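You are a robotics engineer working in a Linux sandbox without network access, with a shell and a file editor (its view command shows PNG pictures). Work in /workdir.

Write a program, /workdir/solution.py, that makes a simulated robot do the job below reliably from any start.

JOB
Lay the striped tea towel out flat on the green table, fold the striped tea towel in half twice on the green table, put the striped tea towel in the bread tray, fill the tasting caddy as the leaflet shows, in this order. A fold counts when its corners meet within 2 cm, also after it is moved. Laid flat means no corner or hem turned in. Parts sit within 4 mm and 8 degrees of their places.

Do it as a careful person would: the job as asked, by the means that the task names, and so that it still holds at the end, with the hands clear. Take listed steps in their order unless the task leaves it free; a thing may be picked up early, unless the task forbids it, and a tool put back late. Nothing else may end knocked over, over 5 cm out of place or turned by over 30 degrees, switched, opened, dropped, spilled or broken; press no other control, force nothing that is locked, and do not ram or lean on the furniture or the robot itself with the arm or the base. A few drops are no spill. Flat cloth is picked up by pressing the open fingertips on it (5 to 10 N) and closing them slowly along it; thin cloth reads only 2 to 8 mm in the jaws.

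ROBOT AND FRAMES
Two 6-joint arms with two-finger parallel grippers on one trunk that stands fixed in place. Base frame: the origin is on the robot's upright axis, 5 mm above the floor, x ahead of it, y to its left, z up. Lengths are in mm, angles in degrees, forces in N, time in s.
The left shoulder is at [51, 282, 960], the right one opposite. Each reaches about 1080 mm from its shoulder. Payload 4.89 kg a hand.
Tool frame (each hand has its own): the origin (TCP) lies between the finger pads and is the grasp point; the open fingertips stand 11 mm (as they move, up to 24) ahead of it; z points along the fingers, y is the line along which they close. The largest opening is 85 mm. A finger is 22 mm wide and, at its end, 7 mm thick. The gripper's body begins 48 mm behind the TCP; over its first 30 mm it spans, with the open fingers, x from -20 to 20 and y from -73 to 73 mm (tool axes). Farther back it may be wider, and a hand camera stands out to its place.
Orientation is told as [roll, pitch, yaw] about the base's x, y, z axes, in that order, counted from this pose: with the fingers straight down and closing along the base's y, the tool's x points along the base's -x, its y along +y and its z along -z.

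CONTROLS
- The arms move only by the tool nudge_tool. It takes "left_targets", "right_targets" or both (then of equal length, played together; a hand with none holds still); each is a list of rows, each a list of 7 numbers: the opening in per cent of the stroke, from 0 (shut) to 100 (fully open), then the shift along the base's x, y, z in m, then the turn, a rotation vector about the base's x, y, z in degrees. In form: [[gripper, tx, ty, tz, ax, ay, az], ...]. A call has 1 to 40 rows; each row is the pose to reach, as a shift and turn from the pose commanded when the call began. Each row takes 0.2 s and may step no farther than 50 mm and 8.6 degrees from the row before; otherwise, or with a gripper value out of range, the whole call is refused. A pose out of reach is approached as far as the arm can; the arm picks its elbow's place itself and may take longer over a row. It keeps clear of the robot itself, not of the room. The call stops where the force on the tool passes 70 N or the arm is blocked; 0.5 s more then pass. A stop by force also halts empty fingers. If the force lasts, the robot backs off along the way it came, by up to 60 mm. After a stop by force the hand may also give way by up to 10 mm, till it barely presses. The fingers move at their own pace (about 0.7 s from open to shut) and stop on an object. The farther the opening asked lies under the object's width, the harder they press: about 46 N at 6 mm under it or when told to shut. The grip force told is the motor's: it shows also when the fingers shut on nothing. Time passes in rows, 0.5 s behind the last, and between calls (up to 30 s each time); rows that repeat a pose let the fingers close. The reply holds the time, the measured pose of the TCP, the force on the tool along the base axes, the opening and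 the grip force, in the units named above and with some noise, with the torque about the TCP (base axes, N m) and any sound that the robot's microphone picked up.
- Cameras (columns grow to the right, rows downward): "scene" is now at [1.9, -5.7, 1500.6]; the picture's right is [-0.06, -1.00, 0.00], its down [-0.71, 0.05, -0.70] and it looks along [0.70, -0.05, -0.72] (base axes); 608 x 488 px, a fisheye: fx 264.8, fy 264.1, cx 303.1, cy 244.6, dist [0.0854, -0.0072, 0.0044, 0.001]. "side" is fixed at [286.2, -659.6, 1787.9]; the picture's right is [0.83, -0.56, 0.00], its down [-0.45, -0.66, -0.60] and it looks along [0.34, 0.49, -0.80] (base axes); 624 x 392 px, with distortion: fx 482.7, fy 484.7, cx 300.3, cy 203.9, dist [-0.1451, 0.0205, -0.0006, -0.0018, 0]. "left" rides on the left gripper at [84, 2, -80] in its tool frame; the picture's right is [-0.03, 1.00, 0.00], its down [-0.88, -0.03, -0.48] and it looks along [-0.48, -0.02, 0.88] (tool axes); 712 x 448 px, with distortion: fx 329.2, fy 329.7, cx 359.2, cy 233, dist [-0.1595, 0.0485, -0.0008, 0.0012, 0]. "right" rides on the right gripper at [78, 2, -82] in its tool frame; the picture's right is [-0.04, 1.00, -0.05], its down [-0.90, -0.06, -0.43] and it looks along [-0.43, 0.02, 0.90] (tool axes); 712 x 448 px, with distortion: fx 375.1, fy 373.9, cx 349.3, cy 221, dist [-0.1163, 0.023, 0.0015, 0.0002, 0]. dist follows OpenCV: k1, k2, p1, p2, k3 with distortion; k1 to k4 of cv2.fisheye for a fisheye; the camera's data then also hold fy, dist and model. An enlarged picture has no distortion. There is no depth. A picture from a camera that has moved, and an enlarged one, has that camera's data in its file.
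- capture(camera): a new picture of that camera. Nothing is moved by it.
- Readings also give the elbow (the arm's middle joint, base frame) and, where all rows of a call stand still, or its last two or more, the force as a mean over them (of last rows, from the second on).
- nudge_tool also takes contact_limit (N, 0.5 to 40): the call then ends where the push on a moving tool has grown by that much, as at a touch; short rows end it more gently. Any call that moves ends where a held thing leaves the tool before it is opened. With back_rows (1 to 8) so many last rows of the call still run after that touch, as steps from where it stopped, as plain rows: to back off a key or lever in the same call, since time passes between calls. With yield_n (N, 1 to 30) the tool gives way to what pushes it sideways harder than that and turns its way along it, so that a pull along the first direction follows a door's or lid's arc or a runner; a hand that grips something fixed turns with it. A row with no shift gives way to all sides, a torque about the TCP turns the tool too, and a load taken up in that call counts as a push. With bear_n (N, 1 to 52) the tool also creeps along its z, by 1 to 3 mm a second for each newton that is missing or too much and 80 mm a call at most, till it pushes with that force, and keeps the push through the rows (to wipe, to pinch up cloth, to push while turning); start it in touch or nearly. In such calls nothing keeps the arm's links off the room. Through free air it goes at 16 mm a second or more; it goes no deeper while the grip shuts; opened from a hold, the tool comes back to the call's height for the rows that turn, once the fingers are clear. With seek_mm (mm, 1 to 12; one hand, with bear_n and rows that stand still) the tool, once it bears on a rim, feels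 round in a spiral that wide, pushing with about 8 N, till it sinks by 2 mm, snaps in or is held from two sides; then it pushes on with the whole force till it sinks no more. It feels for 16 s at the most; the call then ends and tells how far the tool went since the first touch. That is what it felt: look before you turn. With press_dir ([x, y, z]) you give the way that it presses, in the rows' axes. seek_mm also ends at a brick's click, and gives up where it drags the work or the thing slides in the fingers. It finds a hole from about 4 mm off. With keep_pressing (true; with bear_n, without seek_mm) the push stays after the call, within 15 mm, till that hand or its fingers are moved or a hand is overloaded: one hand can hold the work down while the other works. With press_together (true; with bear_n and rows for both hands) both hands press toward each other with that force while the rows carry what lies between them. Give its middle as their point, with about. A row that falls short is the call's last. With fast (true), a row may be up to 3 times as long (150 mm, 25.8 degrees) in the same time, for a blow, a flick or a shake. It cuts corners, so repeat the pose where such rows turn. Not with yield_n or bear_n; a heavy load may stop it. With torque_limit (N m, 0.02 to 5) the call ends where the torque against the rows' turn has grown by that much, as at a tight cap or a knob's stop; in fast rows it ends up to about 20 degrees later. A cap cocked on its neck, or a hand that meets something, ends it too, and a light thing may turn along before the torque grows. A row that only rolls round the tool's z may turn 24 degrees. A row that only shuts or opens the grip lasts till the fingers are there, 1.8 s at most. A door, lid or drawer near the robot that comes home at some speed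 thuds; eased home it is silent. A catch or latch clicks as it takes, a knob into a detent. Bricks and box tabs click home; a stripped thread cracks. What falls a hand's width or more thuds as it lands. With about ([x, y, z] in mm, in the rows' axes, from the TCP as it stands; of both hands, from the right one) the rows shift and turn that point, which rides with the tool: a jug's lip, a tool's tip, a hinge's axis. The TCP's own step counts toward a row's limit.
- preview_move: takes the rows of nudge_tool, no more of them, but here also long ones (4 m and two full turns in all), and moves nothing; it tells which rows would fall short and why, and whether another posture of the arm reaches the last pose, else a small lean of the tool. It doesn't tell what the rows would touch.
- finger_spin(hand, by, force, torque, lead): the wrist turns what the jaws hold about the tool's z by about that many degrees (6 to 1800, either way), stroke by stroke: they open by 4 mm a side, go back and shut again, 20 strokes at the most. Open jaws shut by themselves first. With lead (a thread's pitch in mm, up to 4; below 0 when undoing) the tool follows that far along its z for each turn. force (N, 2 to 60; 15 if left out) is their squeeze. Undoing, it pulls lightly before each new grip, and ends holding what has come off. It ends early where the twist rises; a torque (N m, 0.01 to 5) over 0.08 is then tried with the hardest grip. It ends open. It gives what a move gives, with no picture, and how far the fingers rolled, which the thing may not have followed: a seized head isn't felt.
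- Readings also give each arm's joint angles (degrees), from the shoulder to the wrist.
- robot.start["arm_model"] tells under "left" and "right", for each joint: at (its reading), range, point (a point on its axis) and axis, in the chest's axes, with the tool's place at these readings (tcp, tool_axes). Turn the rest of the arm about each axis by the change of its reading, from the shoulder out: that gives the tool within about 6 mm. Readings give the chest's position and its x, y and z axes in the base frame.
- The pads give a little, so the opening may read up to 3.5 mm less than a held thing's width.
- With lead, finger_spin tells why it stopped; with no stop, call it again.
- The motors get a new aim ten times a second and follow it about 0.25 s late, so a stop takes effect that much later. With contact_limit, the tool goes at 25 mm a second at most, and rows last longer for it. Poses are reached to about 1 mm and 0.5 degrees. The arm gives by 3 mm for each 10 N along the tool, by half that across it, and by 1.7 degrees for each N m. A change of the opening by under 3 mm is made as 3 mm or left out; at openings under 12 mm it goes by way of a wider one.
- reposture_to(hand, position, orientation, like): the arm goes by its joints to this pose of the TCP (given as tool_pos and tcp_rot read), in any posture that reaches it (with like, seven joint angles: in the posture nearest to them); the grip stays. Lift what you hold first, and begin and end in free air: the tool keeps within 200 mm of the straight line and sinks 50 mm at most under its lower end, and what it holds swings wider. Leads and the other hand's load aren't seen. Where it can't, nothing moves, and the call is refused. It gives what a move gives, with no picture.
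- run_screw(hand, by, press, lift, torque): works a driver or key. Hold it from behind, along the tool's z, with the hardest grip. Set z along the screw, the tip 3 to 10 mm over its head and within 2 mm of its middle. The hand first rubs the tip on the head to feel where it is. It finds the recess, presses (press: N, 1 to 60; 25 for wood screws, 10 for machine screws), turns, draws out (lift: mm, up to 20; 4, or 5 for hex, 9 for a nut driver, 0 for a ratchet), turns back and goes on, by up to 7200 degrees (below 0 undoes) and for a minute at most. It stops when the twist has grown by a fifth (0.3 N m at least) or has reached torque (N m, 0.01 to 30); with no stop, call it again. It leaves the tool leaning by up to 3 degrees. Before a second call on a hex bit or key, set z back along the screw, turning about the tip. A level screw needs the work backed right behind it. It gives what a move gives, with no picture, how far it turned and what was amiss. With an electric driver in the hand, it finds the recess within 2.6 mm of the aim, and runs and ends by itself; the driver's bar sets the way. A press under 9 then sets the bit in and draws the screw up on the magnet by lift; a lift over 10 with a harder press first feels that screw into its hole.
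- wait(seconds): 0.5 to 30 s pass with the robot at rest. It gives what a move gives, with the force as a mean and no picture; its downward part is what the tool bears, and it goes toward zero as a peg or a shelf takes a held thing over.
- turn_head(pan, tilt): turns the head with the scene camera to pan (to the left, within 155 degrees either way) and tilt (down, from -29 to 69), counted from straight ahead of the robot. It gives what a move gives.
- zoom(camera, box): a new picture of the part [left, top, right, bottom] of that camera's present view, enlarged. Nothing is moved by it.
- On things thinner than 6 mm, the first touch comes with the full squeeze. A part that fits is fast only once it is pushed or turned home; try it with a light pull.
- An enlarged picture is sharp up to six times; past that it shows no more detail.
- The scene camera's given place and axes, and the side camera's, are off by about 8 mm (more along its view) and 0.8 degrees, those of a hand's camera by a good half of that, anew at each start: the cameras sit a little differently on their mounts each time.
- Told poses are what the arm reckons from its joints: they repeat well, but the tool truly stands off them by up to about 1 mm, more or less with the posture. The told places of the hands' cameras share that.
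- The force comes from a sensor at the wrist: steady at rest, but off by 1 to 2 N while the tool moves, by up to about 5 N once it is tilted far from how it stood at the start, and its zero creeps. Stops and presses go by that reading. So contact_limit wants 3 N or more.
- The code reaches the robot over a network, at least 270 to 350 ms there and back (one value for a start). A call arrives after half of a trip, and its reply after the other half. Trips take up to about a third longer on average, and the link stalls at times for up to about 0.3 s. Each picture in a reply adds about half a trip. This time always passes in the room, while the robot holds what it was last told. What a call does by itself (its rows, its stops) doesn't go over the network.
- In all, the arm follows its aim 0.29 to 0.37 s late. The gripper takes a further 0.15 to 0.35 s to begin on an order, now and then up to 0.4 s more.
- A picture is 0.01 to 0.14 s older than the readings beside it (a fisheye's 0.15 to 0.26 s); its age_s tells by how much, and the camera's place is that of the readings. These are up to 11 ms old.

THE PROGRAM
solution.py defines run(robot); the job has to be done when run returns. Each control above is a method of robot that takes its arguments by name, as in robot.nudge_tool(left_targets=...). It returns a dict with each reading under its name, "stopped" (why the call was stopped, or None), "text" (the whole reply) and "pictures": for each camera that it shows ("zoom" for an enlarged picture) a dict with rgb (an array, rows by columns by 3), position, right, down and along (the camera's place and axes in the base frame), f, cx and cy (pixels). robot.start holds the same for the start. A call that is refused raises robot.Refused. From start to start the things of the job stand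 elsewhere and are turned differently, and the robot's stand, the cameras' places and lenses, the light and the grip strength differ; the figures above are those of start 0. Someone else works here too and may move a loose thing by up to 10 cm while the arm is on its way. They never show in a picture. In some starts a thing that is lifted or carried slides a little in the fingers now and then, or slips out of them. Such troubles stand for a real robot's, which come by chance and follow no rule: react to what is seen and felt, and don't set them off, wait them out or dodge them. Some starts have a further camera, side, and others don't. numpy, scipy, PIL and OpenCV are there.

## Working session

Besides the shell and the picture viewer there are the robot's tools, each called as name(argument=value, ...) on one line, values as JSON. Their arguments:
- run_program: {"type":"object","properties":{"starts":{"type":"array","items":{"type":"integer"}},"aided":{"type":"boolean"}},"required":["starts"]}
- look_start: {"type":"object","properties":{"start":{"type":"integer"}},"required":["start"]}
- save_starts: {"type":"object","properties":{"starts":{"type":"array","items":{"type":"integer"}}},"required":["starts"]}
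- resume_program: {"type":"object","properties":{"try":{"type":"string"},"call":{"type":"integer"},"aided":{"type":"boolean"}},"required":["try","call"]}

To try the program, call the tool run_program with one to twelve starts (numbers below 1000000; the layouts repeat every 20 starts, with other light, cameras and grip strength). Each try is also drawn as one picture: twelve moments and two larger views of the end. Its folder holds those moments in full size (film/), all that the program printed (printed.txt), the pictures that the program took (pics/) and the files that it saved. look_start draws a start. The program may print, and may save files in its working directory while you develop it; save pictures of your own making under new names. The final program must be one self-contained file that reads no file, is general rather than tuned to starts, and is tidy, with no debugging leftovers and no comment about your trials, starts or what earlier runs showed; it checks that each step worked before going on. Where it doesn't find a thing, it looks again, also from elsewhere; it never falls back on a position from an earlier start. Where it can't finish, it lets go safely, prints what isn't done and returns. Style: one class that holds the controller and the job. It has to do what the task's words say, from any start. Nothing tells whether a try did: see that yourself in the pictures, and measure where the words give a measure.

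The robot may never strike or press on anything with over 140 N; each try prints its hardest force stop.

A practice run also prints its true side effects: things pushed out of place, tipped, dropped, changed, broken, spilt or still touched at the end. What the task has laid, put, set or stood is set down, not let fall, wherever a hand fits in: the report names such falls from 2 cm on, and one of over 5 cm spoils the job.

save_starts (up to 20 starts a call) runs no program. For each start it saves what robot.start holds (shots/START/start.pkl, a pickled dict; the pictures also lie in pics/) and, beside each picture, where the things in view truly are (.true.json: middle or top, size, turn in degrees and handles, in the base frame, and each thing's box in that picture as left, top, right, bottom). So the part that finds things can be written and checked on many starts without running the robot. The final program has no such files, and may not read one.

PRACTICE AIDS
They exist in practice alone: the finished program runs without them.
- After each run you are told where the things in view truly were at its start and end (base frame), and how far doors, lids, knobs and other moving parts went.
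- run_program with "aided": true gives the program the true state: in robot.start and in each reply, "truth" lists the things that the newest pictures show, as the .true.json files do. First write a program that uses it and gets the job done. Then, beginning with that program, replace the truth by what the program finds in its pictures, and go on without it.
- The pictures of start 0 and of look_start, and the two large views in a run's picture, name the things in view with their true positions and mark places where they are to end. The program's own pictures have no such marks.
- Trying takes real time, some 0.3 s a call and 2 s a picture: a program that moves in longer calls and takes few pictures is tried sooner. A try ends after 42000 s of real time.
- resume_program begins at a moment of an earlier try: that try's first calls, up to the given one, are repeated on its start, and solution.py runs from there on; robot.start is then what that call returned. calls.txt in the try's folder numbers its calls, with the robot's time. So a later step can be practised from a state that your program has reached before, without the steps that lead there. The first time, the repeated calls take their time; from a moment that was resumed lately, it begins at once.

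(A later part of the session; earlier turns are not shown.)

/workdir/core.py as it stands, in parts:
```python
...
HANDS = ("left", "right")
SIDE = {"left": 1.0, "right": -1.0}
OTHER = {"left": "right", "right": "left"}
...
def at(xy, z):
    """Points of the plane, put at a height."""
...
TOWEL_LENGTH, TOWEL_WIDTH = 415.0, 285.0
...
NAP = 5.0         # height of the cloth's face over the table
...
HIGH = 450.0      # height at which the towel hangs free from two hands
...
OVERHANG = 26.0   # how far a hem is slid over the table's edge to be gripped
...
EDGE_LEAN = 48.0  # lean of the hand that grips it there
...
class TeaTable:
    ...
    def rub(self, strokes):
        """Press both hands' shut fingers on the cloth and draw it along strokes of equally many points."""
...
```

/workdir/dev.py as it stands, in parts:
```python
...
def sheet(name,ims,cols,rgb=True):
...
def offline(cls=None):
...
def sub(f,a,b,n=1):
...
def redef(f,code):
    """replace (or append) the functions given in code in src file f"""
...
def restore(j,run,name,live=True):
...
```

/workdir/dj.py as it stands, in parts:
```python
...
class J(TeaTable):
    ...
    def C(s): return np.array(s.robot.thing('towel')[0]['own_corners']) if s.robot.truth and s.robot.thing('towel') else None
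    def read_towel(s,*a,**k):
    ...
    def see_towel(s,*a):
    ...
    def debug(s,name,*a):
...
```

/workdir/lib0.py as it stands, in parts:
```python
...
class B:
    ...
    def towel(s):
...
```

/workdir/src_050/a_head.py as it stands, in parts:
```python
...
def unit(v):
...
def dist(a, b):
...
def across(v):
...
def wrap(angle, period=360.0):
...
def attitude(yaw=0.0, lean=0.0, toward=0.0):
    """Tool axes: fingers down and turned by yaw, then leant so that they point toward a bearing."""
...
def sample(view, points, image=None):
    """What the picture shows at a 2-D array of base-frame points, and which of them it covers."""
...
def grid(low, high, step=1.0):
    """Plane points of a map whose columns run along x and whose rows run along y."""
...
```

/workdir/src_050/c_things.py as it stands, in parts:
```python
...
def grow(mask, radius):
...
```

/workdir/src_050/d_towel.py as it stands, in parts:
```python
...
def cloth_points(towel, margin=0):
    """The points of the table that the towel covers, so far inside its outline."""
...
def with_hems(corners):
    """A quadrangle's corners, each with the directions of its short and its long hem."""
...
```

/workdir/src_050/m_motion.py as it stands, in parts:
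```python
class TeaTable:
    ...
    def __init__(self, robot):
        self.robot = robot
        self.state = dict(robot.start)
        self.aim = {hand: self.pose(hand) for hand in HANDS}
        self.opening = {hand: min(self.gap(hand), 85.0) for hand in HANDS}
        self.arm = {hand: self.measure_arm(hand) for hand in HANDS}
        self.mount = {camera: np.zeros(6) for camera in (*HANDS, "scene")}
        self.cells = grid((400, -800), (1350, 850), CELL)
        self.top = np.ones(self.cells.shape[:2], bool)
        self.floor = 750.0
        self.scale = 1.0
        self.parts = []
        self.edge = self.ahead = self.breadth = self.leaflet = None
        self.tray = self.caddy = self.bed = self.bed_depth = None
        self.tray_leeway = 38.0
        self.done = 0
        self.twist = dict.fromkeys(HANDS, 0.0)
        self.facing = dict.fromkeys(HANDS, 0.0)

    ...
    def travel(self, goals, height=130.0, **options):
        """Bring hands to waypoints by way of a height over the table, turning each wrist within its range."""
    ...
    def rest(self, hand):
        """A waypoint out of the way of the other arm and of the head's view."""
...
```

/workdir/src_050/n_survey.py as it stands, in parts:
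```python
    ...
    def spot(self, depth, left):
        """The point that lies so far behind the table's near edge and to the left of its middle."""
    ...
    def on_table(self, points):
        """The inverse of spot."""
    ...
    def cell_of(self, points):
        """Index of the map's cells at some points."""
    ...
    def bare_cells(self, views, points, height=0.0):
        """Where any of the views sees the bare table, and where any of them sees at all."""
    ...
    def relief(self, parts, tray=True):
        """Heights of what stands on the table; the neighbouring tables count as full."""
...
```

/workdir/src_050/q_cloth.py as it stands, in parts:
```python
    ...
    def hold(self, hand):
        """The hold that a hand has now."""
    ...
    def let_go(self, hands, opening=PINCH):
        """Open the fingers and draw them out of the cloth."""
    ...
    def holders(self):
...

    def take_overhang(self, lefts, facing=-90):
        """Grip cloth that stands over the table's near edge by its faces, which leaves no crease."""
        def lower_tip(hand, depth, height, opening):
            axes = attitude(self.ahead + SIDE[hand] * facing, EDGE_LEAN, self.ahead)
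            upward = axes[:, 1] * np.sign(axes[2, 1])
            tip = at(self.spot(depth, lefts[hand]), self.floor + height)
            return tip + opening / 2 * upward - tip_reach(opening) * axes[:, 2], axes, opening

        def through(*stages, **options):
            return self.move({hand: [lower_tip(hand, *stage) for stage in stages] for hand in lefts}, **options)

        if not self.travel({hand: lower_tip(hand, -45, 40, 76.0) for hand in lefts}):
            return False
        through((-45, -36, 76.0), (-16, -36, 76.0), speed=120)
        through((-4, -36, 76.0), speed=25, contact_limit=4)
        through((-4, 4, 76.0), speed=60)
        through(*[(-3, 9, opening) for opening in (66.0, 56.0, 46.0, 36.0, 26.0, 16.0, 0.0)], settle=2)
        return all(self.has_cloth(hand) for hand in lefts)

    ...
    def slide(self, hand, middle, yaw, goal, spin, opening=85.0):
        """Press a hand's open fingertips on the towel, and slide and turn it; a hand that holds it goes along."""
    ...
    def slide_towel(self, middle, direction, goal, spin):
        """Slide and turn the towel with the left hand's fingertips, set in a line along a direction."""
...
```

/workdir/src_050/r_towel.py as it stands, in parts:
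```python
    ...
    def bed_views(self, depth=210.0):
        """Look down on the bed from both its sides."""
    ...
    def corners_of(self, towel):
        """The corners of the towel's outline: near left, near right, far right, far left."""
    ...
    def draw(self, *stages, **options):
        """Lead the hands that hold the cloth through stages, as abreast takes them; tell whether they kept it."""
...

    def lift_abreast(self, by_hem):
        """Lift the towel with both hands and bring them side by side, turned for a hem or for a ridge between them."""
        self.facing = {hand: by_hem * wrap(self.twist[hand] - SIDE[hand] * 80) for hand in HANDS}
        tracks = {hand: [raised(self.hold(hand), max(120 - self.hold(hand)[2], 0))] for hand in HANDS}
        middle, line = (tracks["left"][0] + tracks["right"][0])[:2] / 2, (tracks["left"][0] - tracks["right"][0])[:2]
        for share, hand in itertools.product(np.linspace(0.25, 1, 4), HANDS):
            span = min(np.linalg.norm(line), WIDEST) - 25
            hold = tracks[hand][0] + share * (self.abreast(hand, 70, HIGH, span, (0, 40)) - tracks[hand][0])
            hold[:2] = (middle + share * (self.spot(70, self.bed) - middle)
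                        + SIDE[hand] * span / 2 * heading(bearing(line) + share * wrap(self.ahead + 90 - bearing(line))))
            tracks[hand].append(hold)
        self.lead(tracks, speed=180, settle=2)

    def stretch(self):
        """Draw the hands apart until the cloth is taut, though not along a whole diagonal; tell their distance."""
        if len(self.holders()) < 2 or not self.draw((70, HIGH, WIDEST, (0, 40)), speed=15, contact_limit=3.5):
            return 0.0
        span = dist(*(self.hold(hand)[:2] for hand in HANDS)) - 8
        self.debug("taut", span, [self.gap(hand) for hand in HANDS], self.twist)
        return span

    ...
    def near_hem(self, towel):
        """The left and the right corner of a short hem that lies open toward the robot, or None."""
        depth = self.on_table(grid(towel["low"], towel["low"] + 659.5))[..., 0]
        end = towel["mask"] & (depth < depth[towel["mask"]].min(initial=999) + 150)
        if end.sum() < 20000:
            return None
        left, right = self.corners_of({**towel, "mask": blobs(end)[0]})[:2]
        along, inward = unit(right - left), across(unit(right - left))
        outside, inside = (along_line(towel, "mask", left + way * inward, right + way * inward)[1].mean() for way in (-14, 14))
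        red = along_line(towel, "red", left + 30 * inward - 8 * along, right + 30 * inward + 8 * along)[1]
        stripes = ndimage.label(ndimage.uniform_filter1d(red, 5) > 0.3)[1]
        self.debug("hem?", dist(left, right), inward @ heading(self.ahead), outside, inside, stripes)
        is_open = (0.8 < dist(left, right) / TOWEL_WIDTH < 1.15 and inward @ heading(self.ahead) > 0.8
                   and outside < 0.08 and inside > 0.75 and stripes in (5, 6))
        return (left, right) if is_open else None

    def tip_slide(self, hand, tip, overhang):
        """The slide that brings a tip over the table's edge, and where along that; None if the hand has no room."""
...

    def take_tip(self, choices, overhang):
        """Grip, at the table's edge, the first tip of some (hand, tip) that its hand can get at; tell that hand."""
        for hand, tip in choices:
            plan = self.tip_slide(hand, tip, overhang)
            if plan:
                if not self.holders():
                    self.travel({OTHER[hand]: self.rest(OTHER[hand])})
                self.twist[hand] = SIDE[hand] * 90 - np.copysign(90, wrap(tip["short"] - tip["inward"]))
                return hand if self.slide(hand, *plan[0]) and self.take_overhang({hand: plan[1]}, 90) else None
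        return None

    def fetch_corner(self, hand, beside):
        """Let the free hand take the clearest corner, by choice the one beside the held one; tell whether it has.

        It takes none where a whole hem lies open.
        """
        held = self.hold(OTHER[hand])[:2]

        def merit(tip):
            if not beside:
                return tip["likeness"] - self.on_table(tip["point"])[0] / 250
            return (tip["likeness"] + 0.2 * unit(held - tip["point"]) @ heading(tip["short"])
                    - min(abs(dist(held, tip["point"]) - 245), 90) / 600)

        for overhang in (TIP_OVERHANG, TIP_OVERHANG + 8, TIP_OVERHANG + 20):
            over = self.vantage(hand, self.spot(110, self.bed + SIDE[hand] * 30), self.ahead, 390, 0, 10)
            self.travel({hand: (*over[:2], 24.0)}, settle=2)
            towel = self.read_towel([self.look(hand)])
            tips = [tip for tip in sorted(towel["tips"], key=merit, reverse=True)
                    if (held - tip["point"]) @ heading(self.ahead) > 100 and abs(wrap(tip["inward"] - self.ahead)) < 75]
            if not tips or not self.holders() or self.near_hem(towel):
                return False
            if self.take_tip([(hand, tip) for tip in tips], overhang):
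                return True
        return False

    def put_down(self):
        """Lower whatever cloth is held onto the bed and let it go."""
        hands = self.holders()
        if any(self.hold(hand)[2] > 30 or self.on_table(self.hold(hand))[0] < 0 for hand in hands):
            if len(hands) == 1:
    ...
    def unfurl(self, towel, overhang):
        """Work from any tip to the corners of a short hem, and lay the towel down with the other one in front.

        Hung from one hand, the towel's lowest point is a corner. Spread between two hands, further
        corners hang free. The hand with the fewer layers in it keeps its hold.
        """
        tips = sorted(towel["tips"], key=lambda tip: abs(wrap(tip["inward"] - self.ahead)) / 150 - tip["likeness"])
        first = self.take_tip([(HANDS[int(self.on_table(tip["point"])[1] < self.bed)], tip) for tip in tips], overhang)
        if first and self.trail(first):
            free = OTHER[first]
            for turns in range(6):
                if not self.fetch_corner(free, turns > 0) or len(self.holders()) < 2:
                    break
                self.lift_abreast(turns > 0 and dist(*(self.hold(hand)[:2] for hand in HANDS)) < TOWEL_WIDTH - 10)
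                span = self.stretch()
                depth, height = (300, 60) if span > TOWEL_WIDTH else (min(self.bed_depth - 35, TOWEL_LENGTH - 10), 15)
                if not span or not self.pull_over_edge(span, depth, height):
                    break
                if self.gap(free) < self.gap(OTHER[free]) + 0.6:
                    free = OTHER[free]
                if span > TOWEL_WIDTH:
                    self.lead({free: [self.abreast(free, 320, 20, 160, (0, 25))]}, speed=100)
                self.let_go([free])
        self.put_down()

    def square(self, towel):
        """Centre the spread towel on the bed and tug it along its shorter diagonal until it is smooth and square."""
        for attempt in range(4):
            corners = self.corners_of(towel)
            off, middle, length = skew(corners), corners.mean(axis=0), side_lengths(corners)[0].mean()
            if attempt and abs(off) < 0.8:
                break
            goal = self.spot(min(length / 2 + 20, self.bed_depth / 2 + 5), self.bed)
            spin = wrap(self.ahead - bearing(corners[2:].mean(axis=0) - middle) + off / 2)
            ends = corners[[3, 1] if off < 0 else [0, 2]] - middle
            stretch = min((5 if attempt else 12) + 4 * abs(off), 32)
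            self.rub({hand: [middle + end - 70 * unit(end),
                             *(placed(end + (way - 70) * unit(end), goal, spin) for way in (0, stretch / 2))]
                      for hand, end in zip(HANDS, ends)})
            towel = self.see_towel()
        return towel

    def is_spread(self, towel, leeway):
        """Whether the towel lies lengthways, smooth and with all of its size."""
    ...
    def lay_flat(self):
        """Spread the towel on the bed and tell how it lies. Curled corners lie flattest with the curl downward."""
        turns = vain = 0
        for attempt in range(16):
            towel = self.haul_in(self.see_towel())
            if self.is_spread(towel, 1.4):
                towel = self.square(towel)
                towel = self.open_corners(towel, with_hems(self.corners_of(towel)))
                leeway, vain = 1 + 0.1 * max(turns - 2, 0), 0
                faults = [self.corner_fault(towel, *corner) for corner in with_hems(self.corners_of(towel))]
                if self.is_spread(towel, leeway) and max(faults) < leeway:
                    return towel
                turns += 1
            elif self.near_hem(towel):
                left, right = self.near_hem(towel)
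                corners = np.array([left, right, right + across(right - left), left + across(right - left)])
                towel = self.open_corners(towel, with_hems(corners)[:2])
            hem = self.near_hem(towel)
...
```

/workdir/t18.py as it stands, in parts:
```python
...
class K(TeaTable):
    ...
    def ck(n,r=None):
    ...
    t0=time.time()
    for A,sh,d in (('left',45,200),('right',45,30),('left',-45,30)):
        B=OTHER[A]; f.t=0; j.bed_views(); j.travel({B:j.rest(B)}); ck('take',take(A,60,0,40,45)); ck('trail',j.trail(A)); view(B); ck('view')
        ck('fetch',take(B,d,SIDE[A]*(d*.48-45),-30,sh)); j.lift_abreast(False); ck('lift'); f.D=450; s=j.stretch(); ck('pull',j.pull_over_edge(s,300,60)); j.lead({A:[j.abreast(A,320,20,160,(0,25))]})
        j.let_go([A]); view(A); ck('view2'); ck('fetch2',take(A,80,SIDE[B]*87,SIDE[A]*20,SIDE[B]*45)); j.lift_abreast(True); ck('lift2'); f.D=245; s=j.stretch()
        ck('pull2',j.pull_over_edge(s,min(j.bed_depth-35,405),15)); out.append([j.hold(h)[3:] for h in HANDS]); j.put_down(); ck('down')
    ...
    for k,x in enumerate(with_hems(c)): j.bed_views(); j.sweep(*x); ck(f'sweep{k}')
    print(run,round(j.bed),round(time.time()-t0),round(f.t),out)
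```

View /workdir/v/a.png

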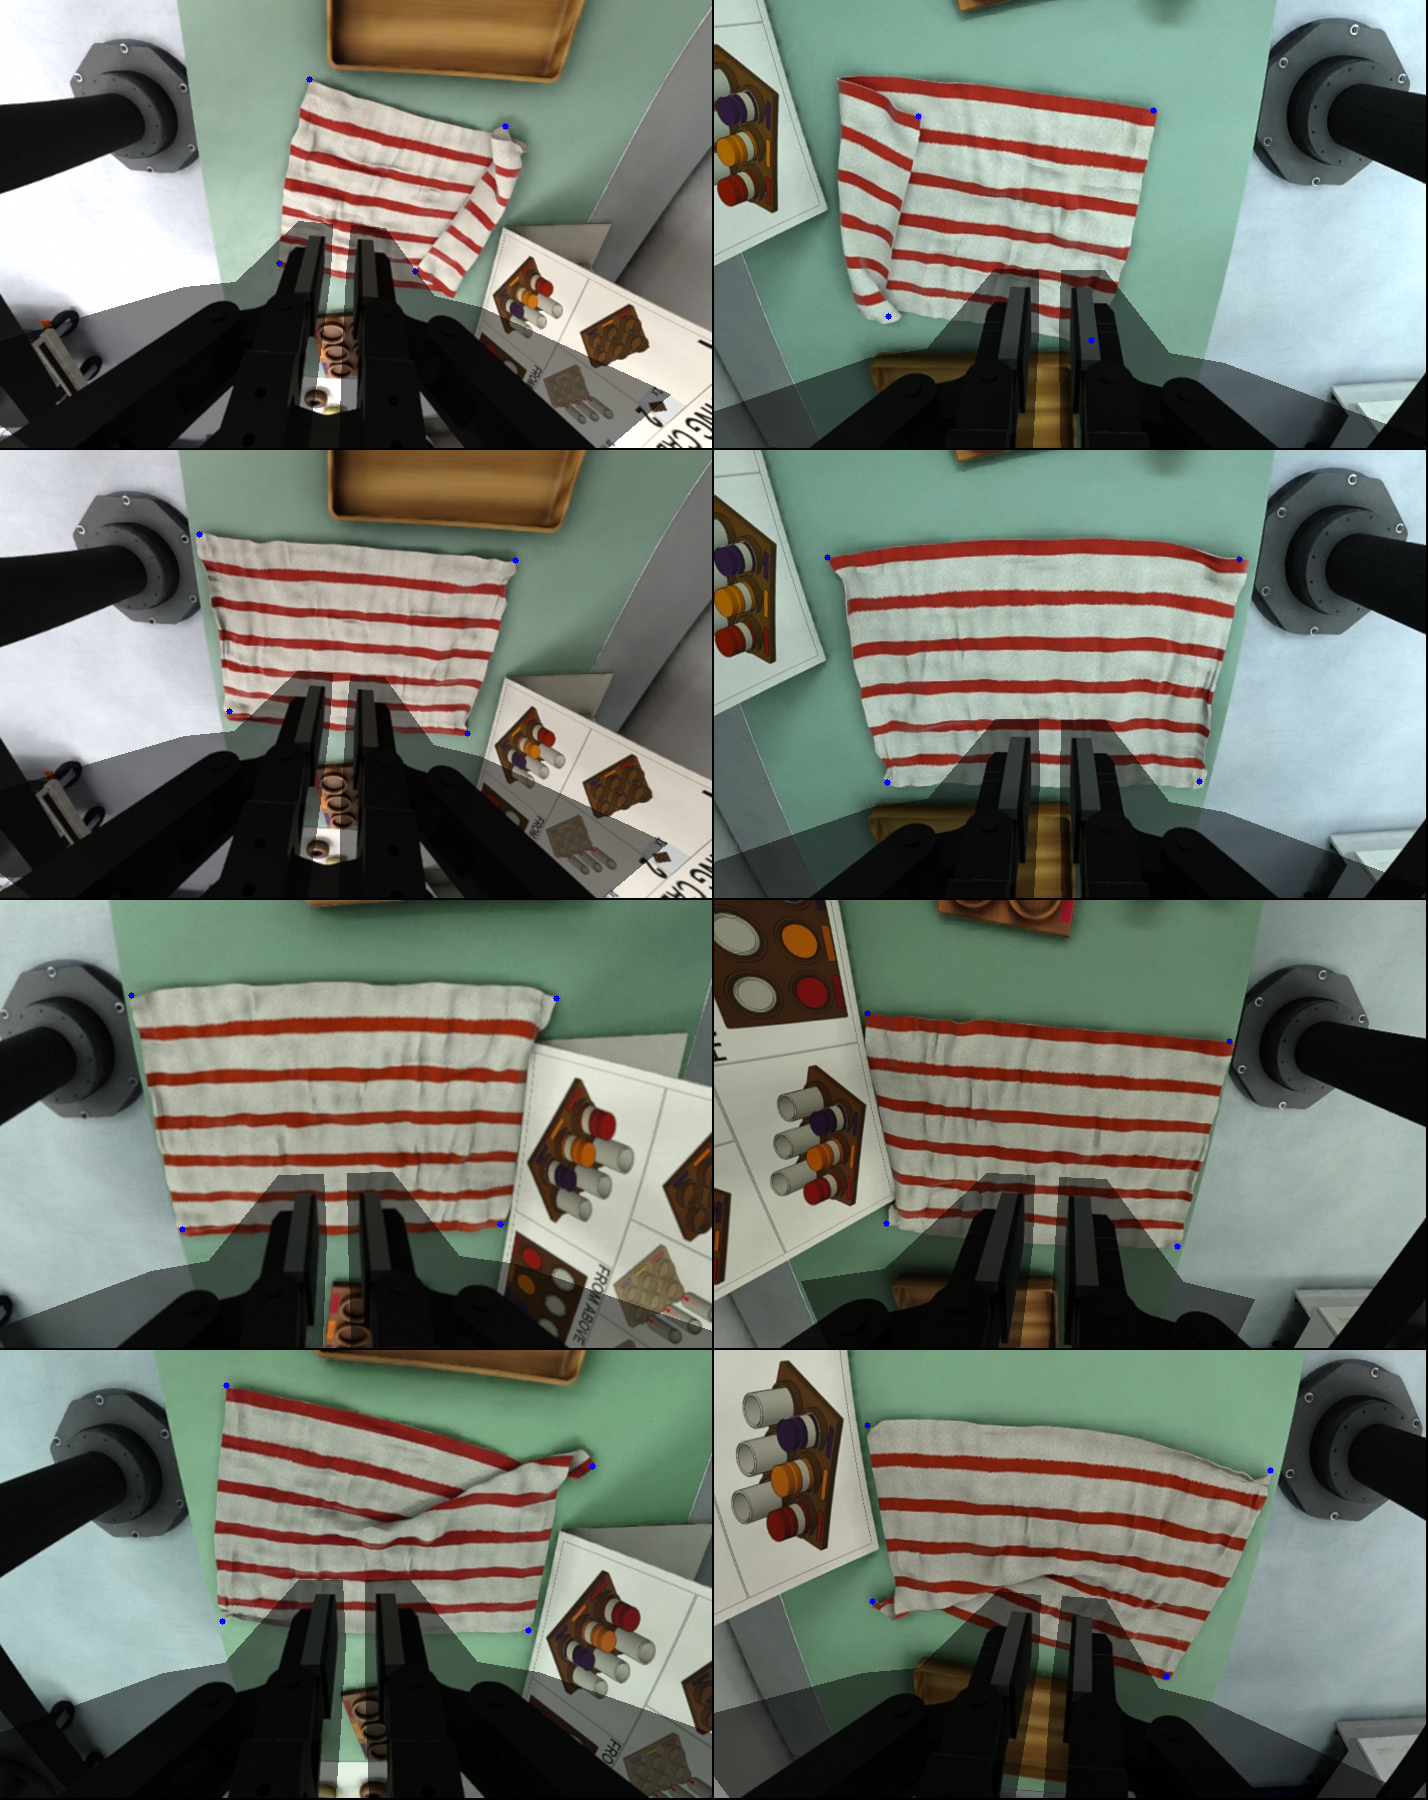

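```bash
cd /workdir; cat > t24.py <<'E'
from dj import *
ims=[];seen=[];j=offline()
for f in sorted(glob.glob('runs/0[345]*/see*_top.png')):
    run=f.split('/')[1]; n=f.split('/')[2][:5]
    if int(run[:3])<39: continue
    try: d,C=pickle.load(open(f'runs/{run}/{n}.pkl','rb')); restore(j,run,n,False)
    except Exception as e: continue
    if C is None or C[:,2].min()<j.floor-5 or min(dist(C[0],C[2]),dist(C[1],C[3]))<400: continue
    t=j.read_towel(d['views'])
    if not j.is_spread(t,1.8): continue
    for corner,hem,side in with_hems(j.corners_of(t)):
        c=min(C,key=lambda c:dist(c[:2],corner))
        if any(dist(c,s)<2 for s in seen): continue
        seen.append(c)
        strip = grid((-30, 5), (30, 45)) @ [hem, side] + corner
        free = (j.top & ~grow(j.relief(j.parts) > 0, 1))[j.cell_of(strip)]
        B=[j.bare_cells([v],strip,NAP) for v in t['views']]
        reach = np.array([np.cumprod((free & ~b[0])[:, ::-1], axis=1).sum(axis=1)*b[1].all(axis=1) for b in B])
        par = np.percentile(np.ptp(reach, axis=0) * (reach.min(axis=0) > 5), 85)
        miss=np.linalg.norm(cloth_points(t) - corner, axis=1).min()
        ang=min([p['angle'] for p in t['tips'] if dist(p['point'],corner)<40],default=180)
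        P=grid((-25,-25),(65,65),.7)@[hem,side]+corner
        v=min(t['views'],key=lambda v:dist(v['origin'][:2],corner)); im=np.ascontiguousarray(sample(v,at(P,j.floor+NAP))[0])
        inw=(c[:2]-corner)@unit(hem+side)
        cv2.putText(im,f"i{inw:.0f} z{c[2]-j.floor:.0f}",(2,12),0,.45,(0,0,255),1); cv2.putText(im,f"m{miss:.0f} a{ang:.0f} p{par:.0f}",(2,26),0,.45,(0,0,0),1)
        ims.append((inw,im))
ims.sort(key=lambda x:x[0]); print(len(ims))
sheet('v/a.png',[i for _,i in ims[-112:]],14)
E
time python3 t24.py
```

```text
100
real	0m37.054s
user	0m29.919s
sys	0m3.258s
```

View /workdir/v/a.png

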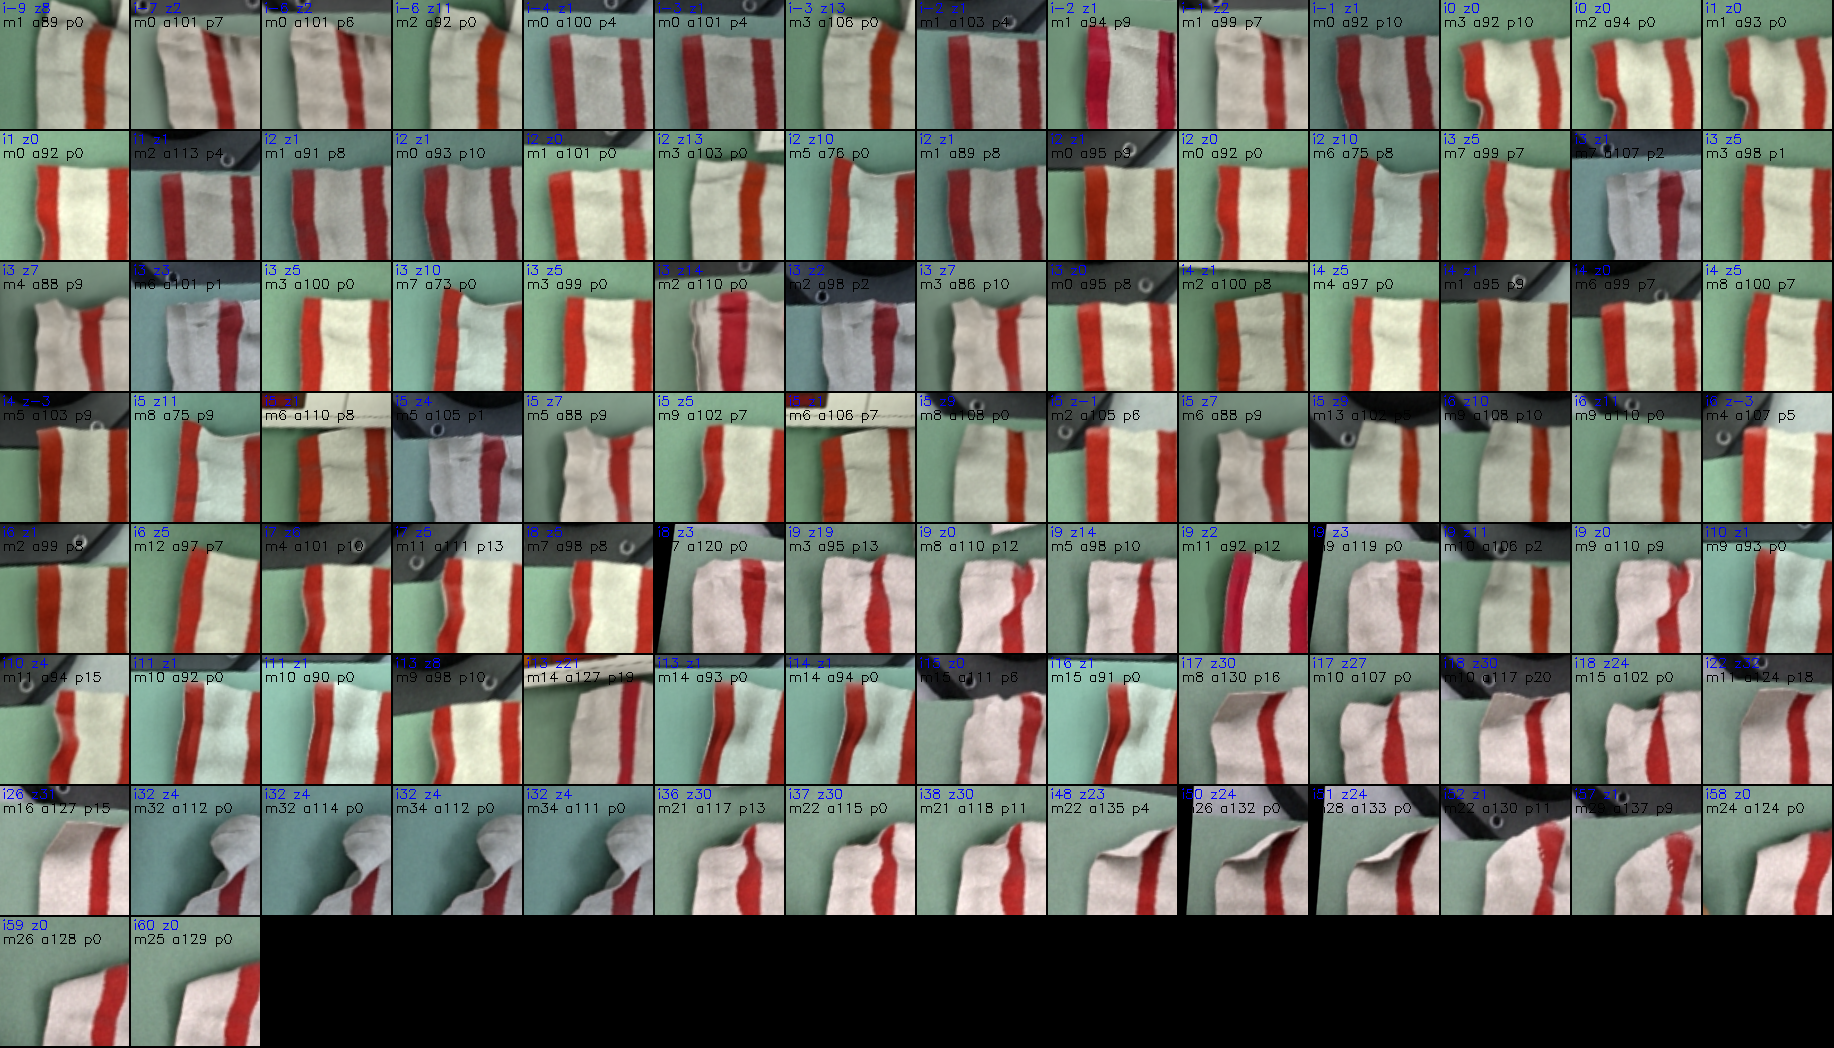

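```bash
cd /workdir; for d in runs/04[2-9]*; do grep -H "^TC over\|^>> rub\|^>> take_overhang.*left.*right" $d/log.txt | grep -B1 -A1 "TC over" | grep -v "^--" | cut -c6-200; done; d=runs/050_start51;  python3 m.py v/a.png 6 290 $(ls $d/see1[3-6]*.png $d/see2[1-8]*.png; d=runs/050_start49; ls $d/see2[6-9]*.png $d/see3[0-5]*.png $d/see0[89]*.png); grep "^TC" $d/log.txt | sed -n '21,28p'; grep "^TC" runs/050_start49/log.txt | sed -n '26,35p'
```

```text
042_start41/log.txt:>> rub [{'left': [[699.4, 204.4], [606.5, 165.5]], 'right': [[710.4, -6.1], [612.0, -45.3]]}] = None cpu 0.2
042_start41/log.txt:TC over [[374, -164, 1], [346, 48, 18], [-22, 116, -18], [-18, -172, -12]]
042_start41/log.txt:>> take_overhang [{'left': 86.27, 'right': -140.53}] = True cpu 0.0
042_start41/log.txt:>> rub [{'left': [[651.8, 156.2], [606.7, 160.2]], 'right': [[658.9, -44.0], [611.9, -40.0]]}] = None cpu 0.2
042_start41/log.txt:TC over [[380, -185, 1], [355, 69, 4], [-23, 116, -15], [-19, -168, -12]]
042_start41/log.txt:>> take_overhang [{'left': 81.04, 'right': -135.3}] = True cpu 0.0
042_start43/log.txt:>> rub [{'left': [[705.9, 152.7], [621.7, 144.1]], 'right': [[719.9, -45.3], [619.9, -54.3]]}] = None cpu 0.2
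042_start43/log.txt:TC over [[369, -141, 0], [369, 91, 0], [-8, 129, -25], [-17, -145, -13]]
042_start43/log.txt:>> take_overhang [{'left': 98.73, 'right': -115.75}] = True cpu 0.0
042_start47/log.txt:>> rub [{'left': [[693.0, 11.4], [646.4, 2.0]], 'right': [[660.4, -172.9], [629.0, -192.2]]}] = None cpu 0.2
042_start47/log.txt:TC over [[373, 44, 2], [362, -163, 19], [-22, -201, -34], [-19, 90, -12]]
042_start47/log.txt:>> take_overhang [{'left': 56.91, 'right': -154.09}] = True cpu 0.0
042_start47/log.txt:>> rub [{'left': [[674.2, -6.3], [646.7, 5.2]], 'right': [[655.8, -207.0], [628.7, -195.5]]}] = None cpu 0.2
042_start47/log.txt:TC over [[319, 69, 1], [289, -200, 17], [-20, -178, -113], [-9, 95, -82]]
042_start47/log.txt:>> take_overhang [{'left': 60.18, 'right': -157.36}] = False cpu 0.0
043_start43/log.txt:>> rub [{'left': [[671.8, 139.1], [597.7, 138.3], [646.7, 137.9]], 'right': [[671.8, -47.3], [596.0, -48.1], [645.0, -48.5]]}] = None cpu 0.2
043_start43/log.txt:TC over [[358, -181, 0], [320, 76, 0], [2, 122, -28], [-17, -154, -20]]
043_start43/log.txt:>> take_overhang [{'left': 112.68, 'right': -129.71}] = True cpu 0.0
048_start43/log.txt:>> rub [{'left': [[683.3, 138.9], [602.7, 140.2], [649.7, 139.8]], 'right': [[673.2, -51.1], [601.0, -50.0], [648.0, -50.5]]}] = None cpu 0.2
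048_start43/log.txt:TC over [[-15, -149, -23], [-38, 121, -3], [360, 162, 14], [377, -118, 5]]
048_start43/log.txt:>> take_overhang [{'left': 96.6, 'right': -113.63}] = True cpu 0.0
TC taut [[81, -152, 70], [50, 98, 67], [68, 126, 477], [66, -167, 454]]
TC one [[-13, -159, -12], [-20, 125, 6], [367, 119, 41], [387, -162, 2]] [0.95, 780.0]
TC top [[-13, -159, -12], [-20, 125, 6], [390, 123, 13], [387, -162, 2]] [0.96, 752.0]
TC top [[-6, -161, -3], [-11, 123, 9], [390, 123, 13], [387, -162, 1]] [0.95, 752.0]
TC top [[4, -152, 1], [1, 135, 10], [408, 131, 13], [403, -152, 1]] [0.96, 752.0]
TC top [[6, -149, 1], [9, 138, 11], [415, 127, 11], [404, -152, 1]] [0.96, 751.0]
TC top [[7, -148, 1], [14, 138, 11], [421, 125, 8], [405, -152, 1]] [0.95, 755.0]
TC top [[8, -151, 1], [13, 139, 11], [421, 125, 8], [405, -152, 1]] [0.95, 755.0]
TC taut [[81, -139, 76], [28, 58, 157], [64, 125, 457], [71, -149, 484]]
TC one [[33, -134, 1], [139, 139, 8], [448, 94, 1], [407, -143, 48]] [0.74, 792.0]
TC top [[33, -134, 1], [139, 139, 8], [448, 94, 1], [445, -158, 2]] [0.75, 766.0]
TC over [[-13, -143, -27], [-8, 146, 3], [329, 119, 1], [339, -99, 2]]
TC hang [[68, -137, 467], [23, 66, 430], [38, 105, 38], [64, -137, 51]]
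TC top [[315, -144, 2], [301, 142, 1], [-21, 128, -104], [-5, -145, -95]] [0.74, 759.0]
TC top [[382, -164, 1], [392, 125, 1], [12, 136, 7], [14, -140, 1]] [0.87, 761.0]
TC over [[349, -177, 1], [341, 112, 1], [-11, 105, -58], [-6, -173, -46]]
TC top [[349, -177, 1], [341, 112, 1], [-11, 105, -59], [0, -167, -56]] [0.82, 758.0]
TC top [[368, -175, 1], [350, 115, 1], [19, 106, 7], [26, -169, 1]] [0.78, 764.0]
```

View /workdir/v/a.png

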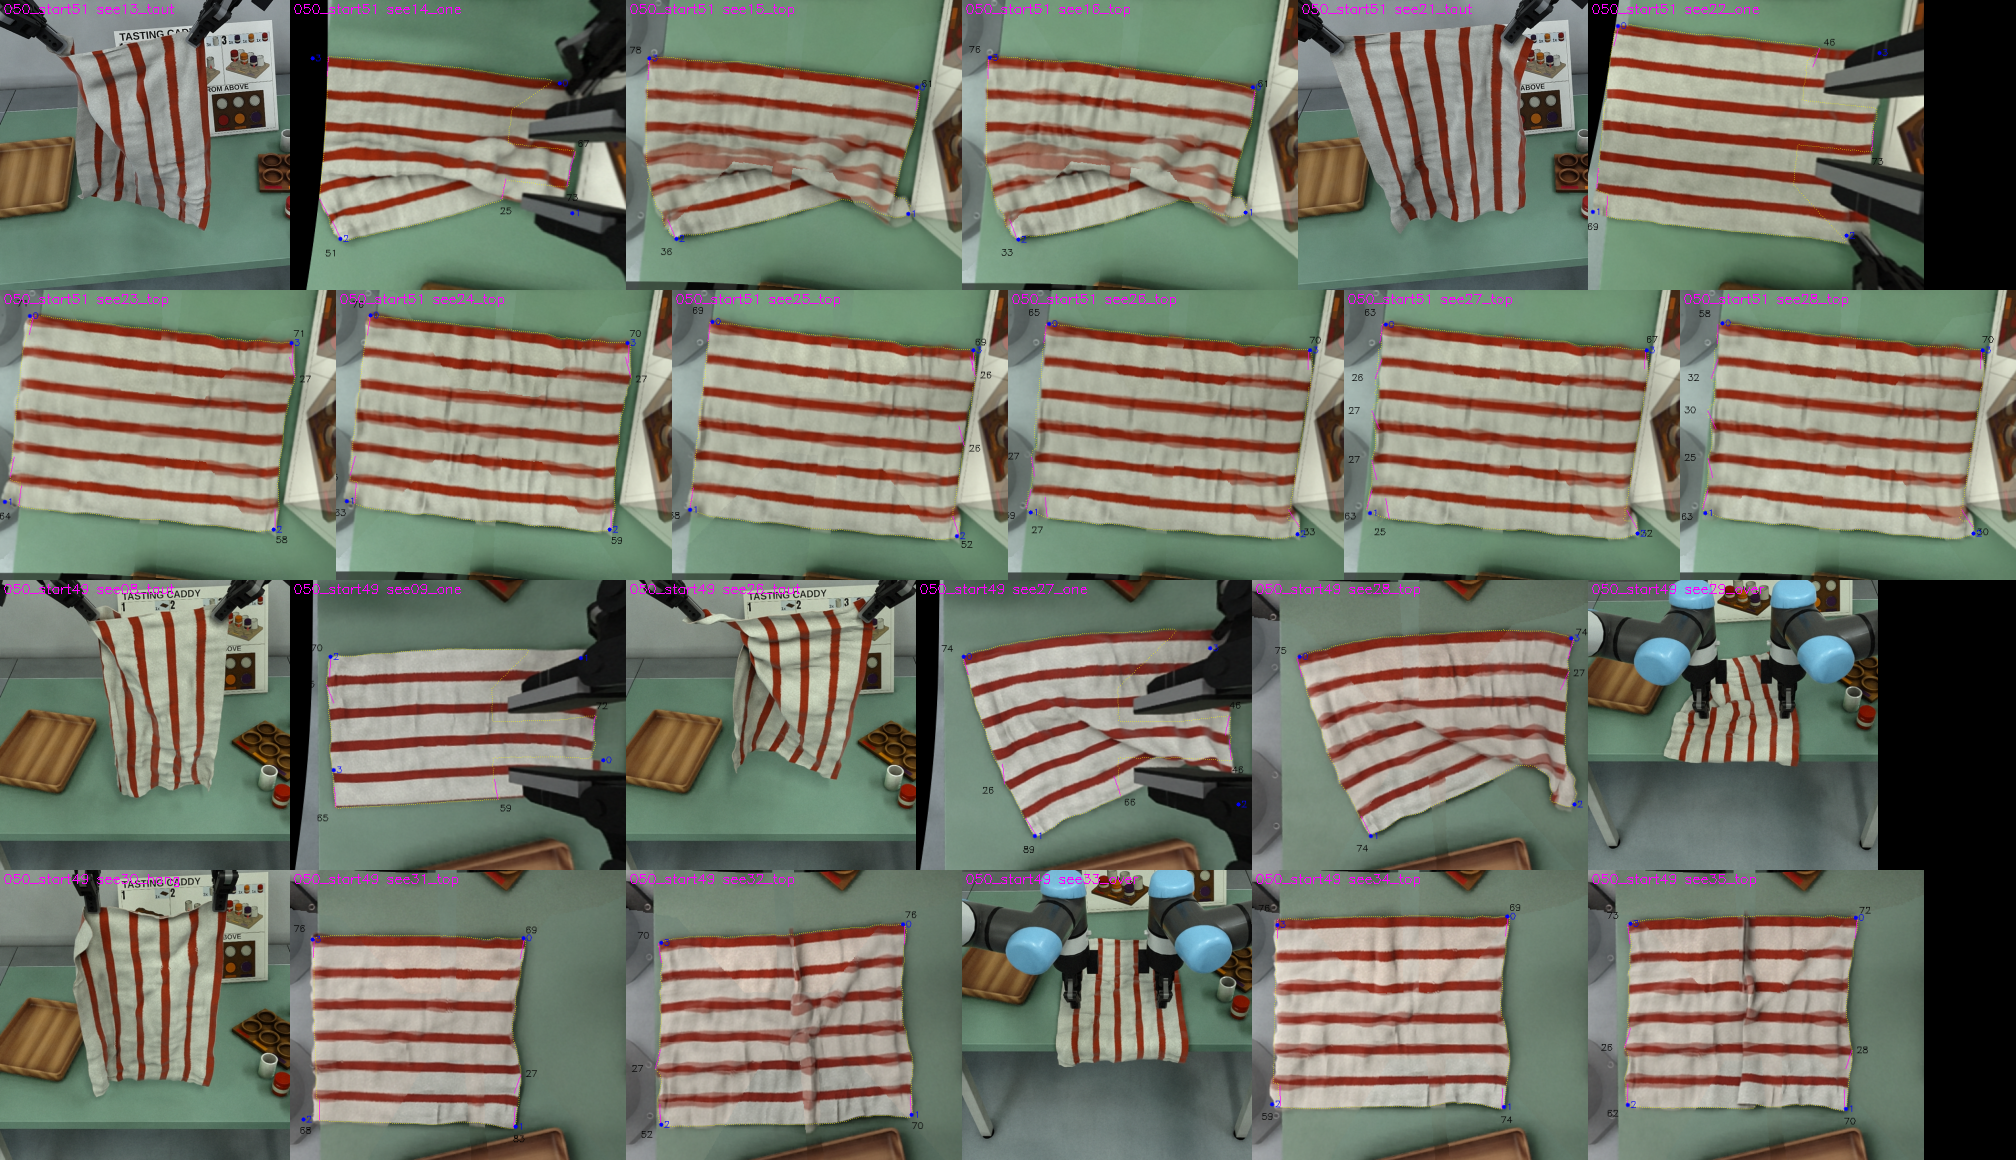

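```bash
cd /workdir; cat > e.py <<'E'
from dev import *
sub('m_','        self.twist = dict.fromkeys(HANDS, 0.0)\n','')
sub('q_','def take_overhang(self, lefts, facing=-90):','def take_overhang(self, lefts, facing=None):')
sub('q_','attitude(self.ahead + SIDE[hand] * facing, EDGE_LEAN','attitude(self.ahead + self.facing[hand], EDGE_LEAN')
sub('q_','''        if not self.travel({hand: lower_tip(hand, -45, 40''','''        self.facing.update({hand: facing or -SIDE[hand] * 90 for hand in lefts})
        if not self.travel({hand: lower_tip(hand, -45, 40''')
sub('r_','''    def lift_abreast(self, by_hem):
        """Lift the towel with both hands and bring them side by side, turned for a hem or for a ridge between them."""
        self.facing = {hand: by_hem * wrap(self.twist[hand] - SIDE[hand] * 80) for hand in HANDS}
''','''    def lift_abreast(self, keeper):
        """Lift the towel and bring the hands side by side; the one that kept its hold turns along with the cloth."""
        self.facing[keeper] = SIDE[keeper] * 100
''')
sub('r_',', self.twist)',')')
sub('r_','self.lift_abreast(turns > 0 and dist(*(self.hold(hand)[:2] for hand in HANDS)) < TOWEL_WIDTH - 10)','self.lift_abreast(OTHER[free])')
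sub('r_','stripes in (5, 6))','5 <= stripes <= 7)')
sub('r_','min(length / 2 + 20, self.bed_depth / 2 + 5)','min(length / 2 + 20, self.bed_depth - length / 2 - 8)')
redef('r_','''
    def take_tip(self, choices, overhang):
        """Grip, at the table's edge, the first tip of some (hand, tip) that its hand can get at; tell that hand.

        The hand's camera is put on the side of the short hem, so that the wrist can follow that hem later.
        """
        for hand, tip in choices:
            plan = self.tip_slide(hand, tip, overhang)
            if plan:
                if not self.holders():
                    self.travel({OTHER[hand]: self.rest(OTHER[hand])})
                facing = np.copysign(90, wrap(tip["inward"] - tip["short"]))
                return hand if self.slide(hand, *plan[0]) and self.take_overhang({hand: plan[1]}, facing) else None
        return None

    def lay_out(self, left, right):
        """Take the near hem by its faces, turn the towel over and draw it on over the table's edge.

        The edge scrapes open the corners that are turned under.
        """
        along, width = unit(left - right), dist(left, right)
        self.rub({hand: [corner - 65 * across(along) - SIDE[hand] * 45 * along,
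                         self.spot(65 - OVERHANG + 2, self.bed + SIDE[hand] * (width / 2 - 45))]
                  for hand, corner in zip(HANDS, (left, right))})
        self.debug("over")
        span = max(width - 80, 190)
        up, down = ([(depth, height, span, (lean, 0)) for depth, height, lean in stages] for stages in (
            [(60, 70, 45), (130, 290, 25), (70, HIGH, 0)],
            [(-70, HIGH - 30, 0), (-50, 90, 0), (40, 45, -16), (290, 35, -35), (300, 8, -35)]))
        if not self.take_overhang({hand: self.bed + SIDE[hand] * span / 2 for hand in HANDS}):
            self.let_go(HANDS)
        elif self.draw(*up, speed=130, settle=3) and self.debug("hang") is None and self.draw(*down, speed=130, settle=1):
            self.let_go(HANDS, 22.0)
        self.put_down()

    def haul_in(self, towel):
        """Draw the towel by its far end onto the table if it hangs over the edge; tell how it lies then."""
        depth, left = self.on_table(cloth_points(towel)).T
        far = np.percentile(depth, 99)
        shift = min(min(self.bed_depth - 2, TOWEL_LENGTH + 20) - far, 140)
        row = left[abs(depth - far + 70) < 10]
        if depth.min() > 3 or shift < 12 or len(row) < 20 * 170:
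            return towel
        self.rub({hand: [self.spot(far - 70 + way, row.mean() + SIDE[hand] * 72) for way in (0, shift)] for hand in HANDS})
        return self.see_towel()

    def draw_clear(self, towel):
        """Slide the spread towel to the bed's middle if it touches the caddy or a part; tell how it lies then."""
        points = cloth_points(towel)
        things = grow((self.relief(self.parts, tray=False) > 0) & (self.leaflet == 0), 3)
        if not things[self.cell_of(points)].any() or not self.near_hem(towel):
            return towel
        depth, left = self.on_table(points.mean(axis=0))
        self.slide_towel(self.spot(depth, left + 70), self.ahead, self.spot(depth, max(self.bed, left + 20) + 70), 0)
        return self.see_towel()

    def corner_fault(self, towel, corner, hem, side):
        """How far a corner is cut off by a flap or curled up, as 1 where that begins to matter."""
        strip = grid((-30, 5), (30, 45)) @ [hem, side] + corner
        free = (self.top & ~grow(self.relief(self.parts) > 0, 1))[self.cell_of(strip)]
        reach = np.array([np.cumprod((free & ~bare)[:, ::-1], axis=1).sum(axis=1) * covered.all(axis=1)
                          for bare, covered in (self.bare_cells([view], strip, NAP) for view in towel["views"])])
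        parallax = np.percentile(np.ptp(reach, axis=0) * (reach.min(axis=0) > 5), 85)
        missing = np.linalg.norm(cloth_points(towel) - corner, axis=1).min()
        angle = min((tip["angle"] for tip in towel["tips"] if dist(tip["point"], corner) < 40), default=180)
        self.debug("corner", missing, angle, parallax)
        return max((missing + 0.4 * (angle - 95)) / 20, parallax / 16.5)
''')
sub('r_','towel = self.haul_in(self.see_towel())\n            if self.is_spread(towel, 1.4):','towel = self.draw_clear(self.haul_in(self.see_towel()))\n            if self.is_spread(towel, 1.6):')
E
python3 e.py; python3 lint.py | grep -v "unused local"; sed -i 's/j.lift_abreast(False)/j.lift_abreast(A)/; s/j.lift_abreast(True)/j.lift_abreast(B)/; s/startswith(.039.)/startswith("050")/' t18.py; python3 - <<'E'
s=open('/workdir/t18.py').read()
s=s.replace("    print(run,","""    j.bed_views(); j.rub({h:[j.spot(d,j.bed+SIDE[h]*72) for d in (240,365)] for h in HANDS}); ck('haul')
    print(run,""").replace("('left',-45,30))","('left',-45,30),('right',-45,100))")
open('/workdir/t18.py','w').write(s)
E
python3 t18.py; grep -h -B3 "^DBG spread" runs/04[1-9]*/log.txt runs/050*/log.txt | grep "^TC\|^DBG spread" | grep -A1 "\[0.9[3-9]" | grep -v "^--" | paste - - | sed 's/TC top .*\]\] \[0\./0./' | cut -c1-100
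```

```text
unused globals {'run'}
missing set() unused {'__init__', 'work'}
long [1475, 1672]
050_start45 -69 16 212 [[array([ 86.,   9., -31.]), array([-104.,    7.,   22.])], [array([ 96.,   9., -31.]), array([-94.,   7.,  23.])], [array([ 86.,   9., -31.]), array([-104.,    7.,   22.])], [array([ 96.,   9., -31.]), array([-94.,   7.,  23.])], ('haul', None, [(235, [-54.0, 34.0, 78.0, 0.0]), (236, [-61.0, 34.0, 78.0, 0.0])])]
050_start46 -10 15 211 [[array([ 89.,   5., -29.]), array([-101.,    8.,   23.])], [array([ 99.,   5., -29.]), array([-91.,   7.,  28.])], [array([ 89.,   5., -29.]), array([-101.,    8.,   23.])], [array([ 99.,   5., -29.]), array([-91.,   7.,  28.])], ('haul', None, [(235, [-33.0, 34.0, 79.0, 0.0]), (236, [-39.0, 34.0, 79.0, 0.0])])]
050_start48 0 14 210 [('fetch', False, []), [array([ 96.,   3., -28.]), array([-94.,  -4.,  35.])], [array([106.,   3., -28.]), array([-84.,  18.,  34.])], [array([ 96.,   3., -28.]), array([-94.,  18.,  34.])], [array([106.,   3., -28.]), array([-84.,  18.,  34.])], ('haul', None, [(224, [-87.0, 34.0, 80.0, 0.0]), (225, [-93.0, 34.0, 80.0, 0.0])])]
050_start49 -28 16 211 [[array([ 89.,   5., -29.]), array([-101.,    5.,   29.])], [array([ 99.,   5., -29.]), array([-91.,   5.,  29.])], [array([ 89.,   5., -29.]), array([-101.,    5.,   29.])], [array([ 99.,   5., -29.]), array([-91.,   5.,  29.])], ('haul', None, [(235, [-23.0, 34.0, 78.0, 0.0]), (236, [-30.0, 34.0, 78.0, 0.0])])]
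050_start50 -19 15 212 [[array([ 87.,   5., -29.]), array([-103.,    3.,   26.])], [array([ 97.,   5., -29.]), array([-93.,   4.,  26.])], [array([ 87.,   5., -29.]), array([-103.,    3.,   26.])], [array([ 97.,   5., -29.]), array([-93.,   4.,  26.])], ('haul', None, [(235, [-20.0, 34.0, 80.0, 0.0]), (236, [-26.0, 34.0, 80.0, 0.0])])]
050_start51 -6 14 212 [('fetch', False, []), [array([ 96.,   6., -25.]), array([-94.,  -4.,  35.])], [array([106.,   3., -28.]), array([-84.,   7.,  32.])], [array([ 96.,   3., -28.]), array([-94.,   7.,  32.])], [array([106.,   3., -28.]), array([-84.,   7.,  32.])], ('haul', None, [(224, [-92.0, 34.0, 81.0, 0.0]), (225, [-98.0, 34.0, 81.0, 0.0])])]
0.94, 756.0]	DBG spread? [[404.0, 407.9], [272.0, 296.1], 1.18, 13.69, 0.53, [31.9, 105.8, 17.6, -16
0.93, 759.0]	DBG spread? [[408.1, 408.6], [296.2, 283.5], 0.58, 25.95, 0.38, [9.6, 196.4, -9.1, -99.
0.94, 764.0]	DBG spread? [[409.5, 413.1], [290.2, 291.3], 3.14, 10.61, 0.35, [12.7, 139.8, 0.1, -150
0.94, 763.0]	DBG spread? [[406.1, 415.2], [296.7, 288.0], 2.93, 21.14, 0.34, [17.8, 143.3, -1.9, -15
0.95, 742.0]	DBG spread? [[411.9, 409.4], [290.8, 293.8], -1.57, 8.68, 0.37, [23.9, 194.5, -8.4, -94
0.98, 742.0]	DBG spread? [[415.5, 415.4], [296.2, 293.9], -0.1, 8.47, 0.33, [28.3, 197.0, -12.2, -96
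0.95, 752.0]	DBG spread? [[400.0, 403.2], [292.7, 288.1], -0.57, 0.35, 1.4]
```

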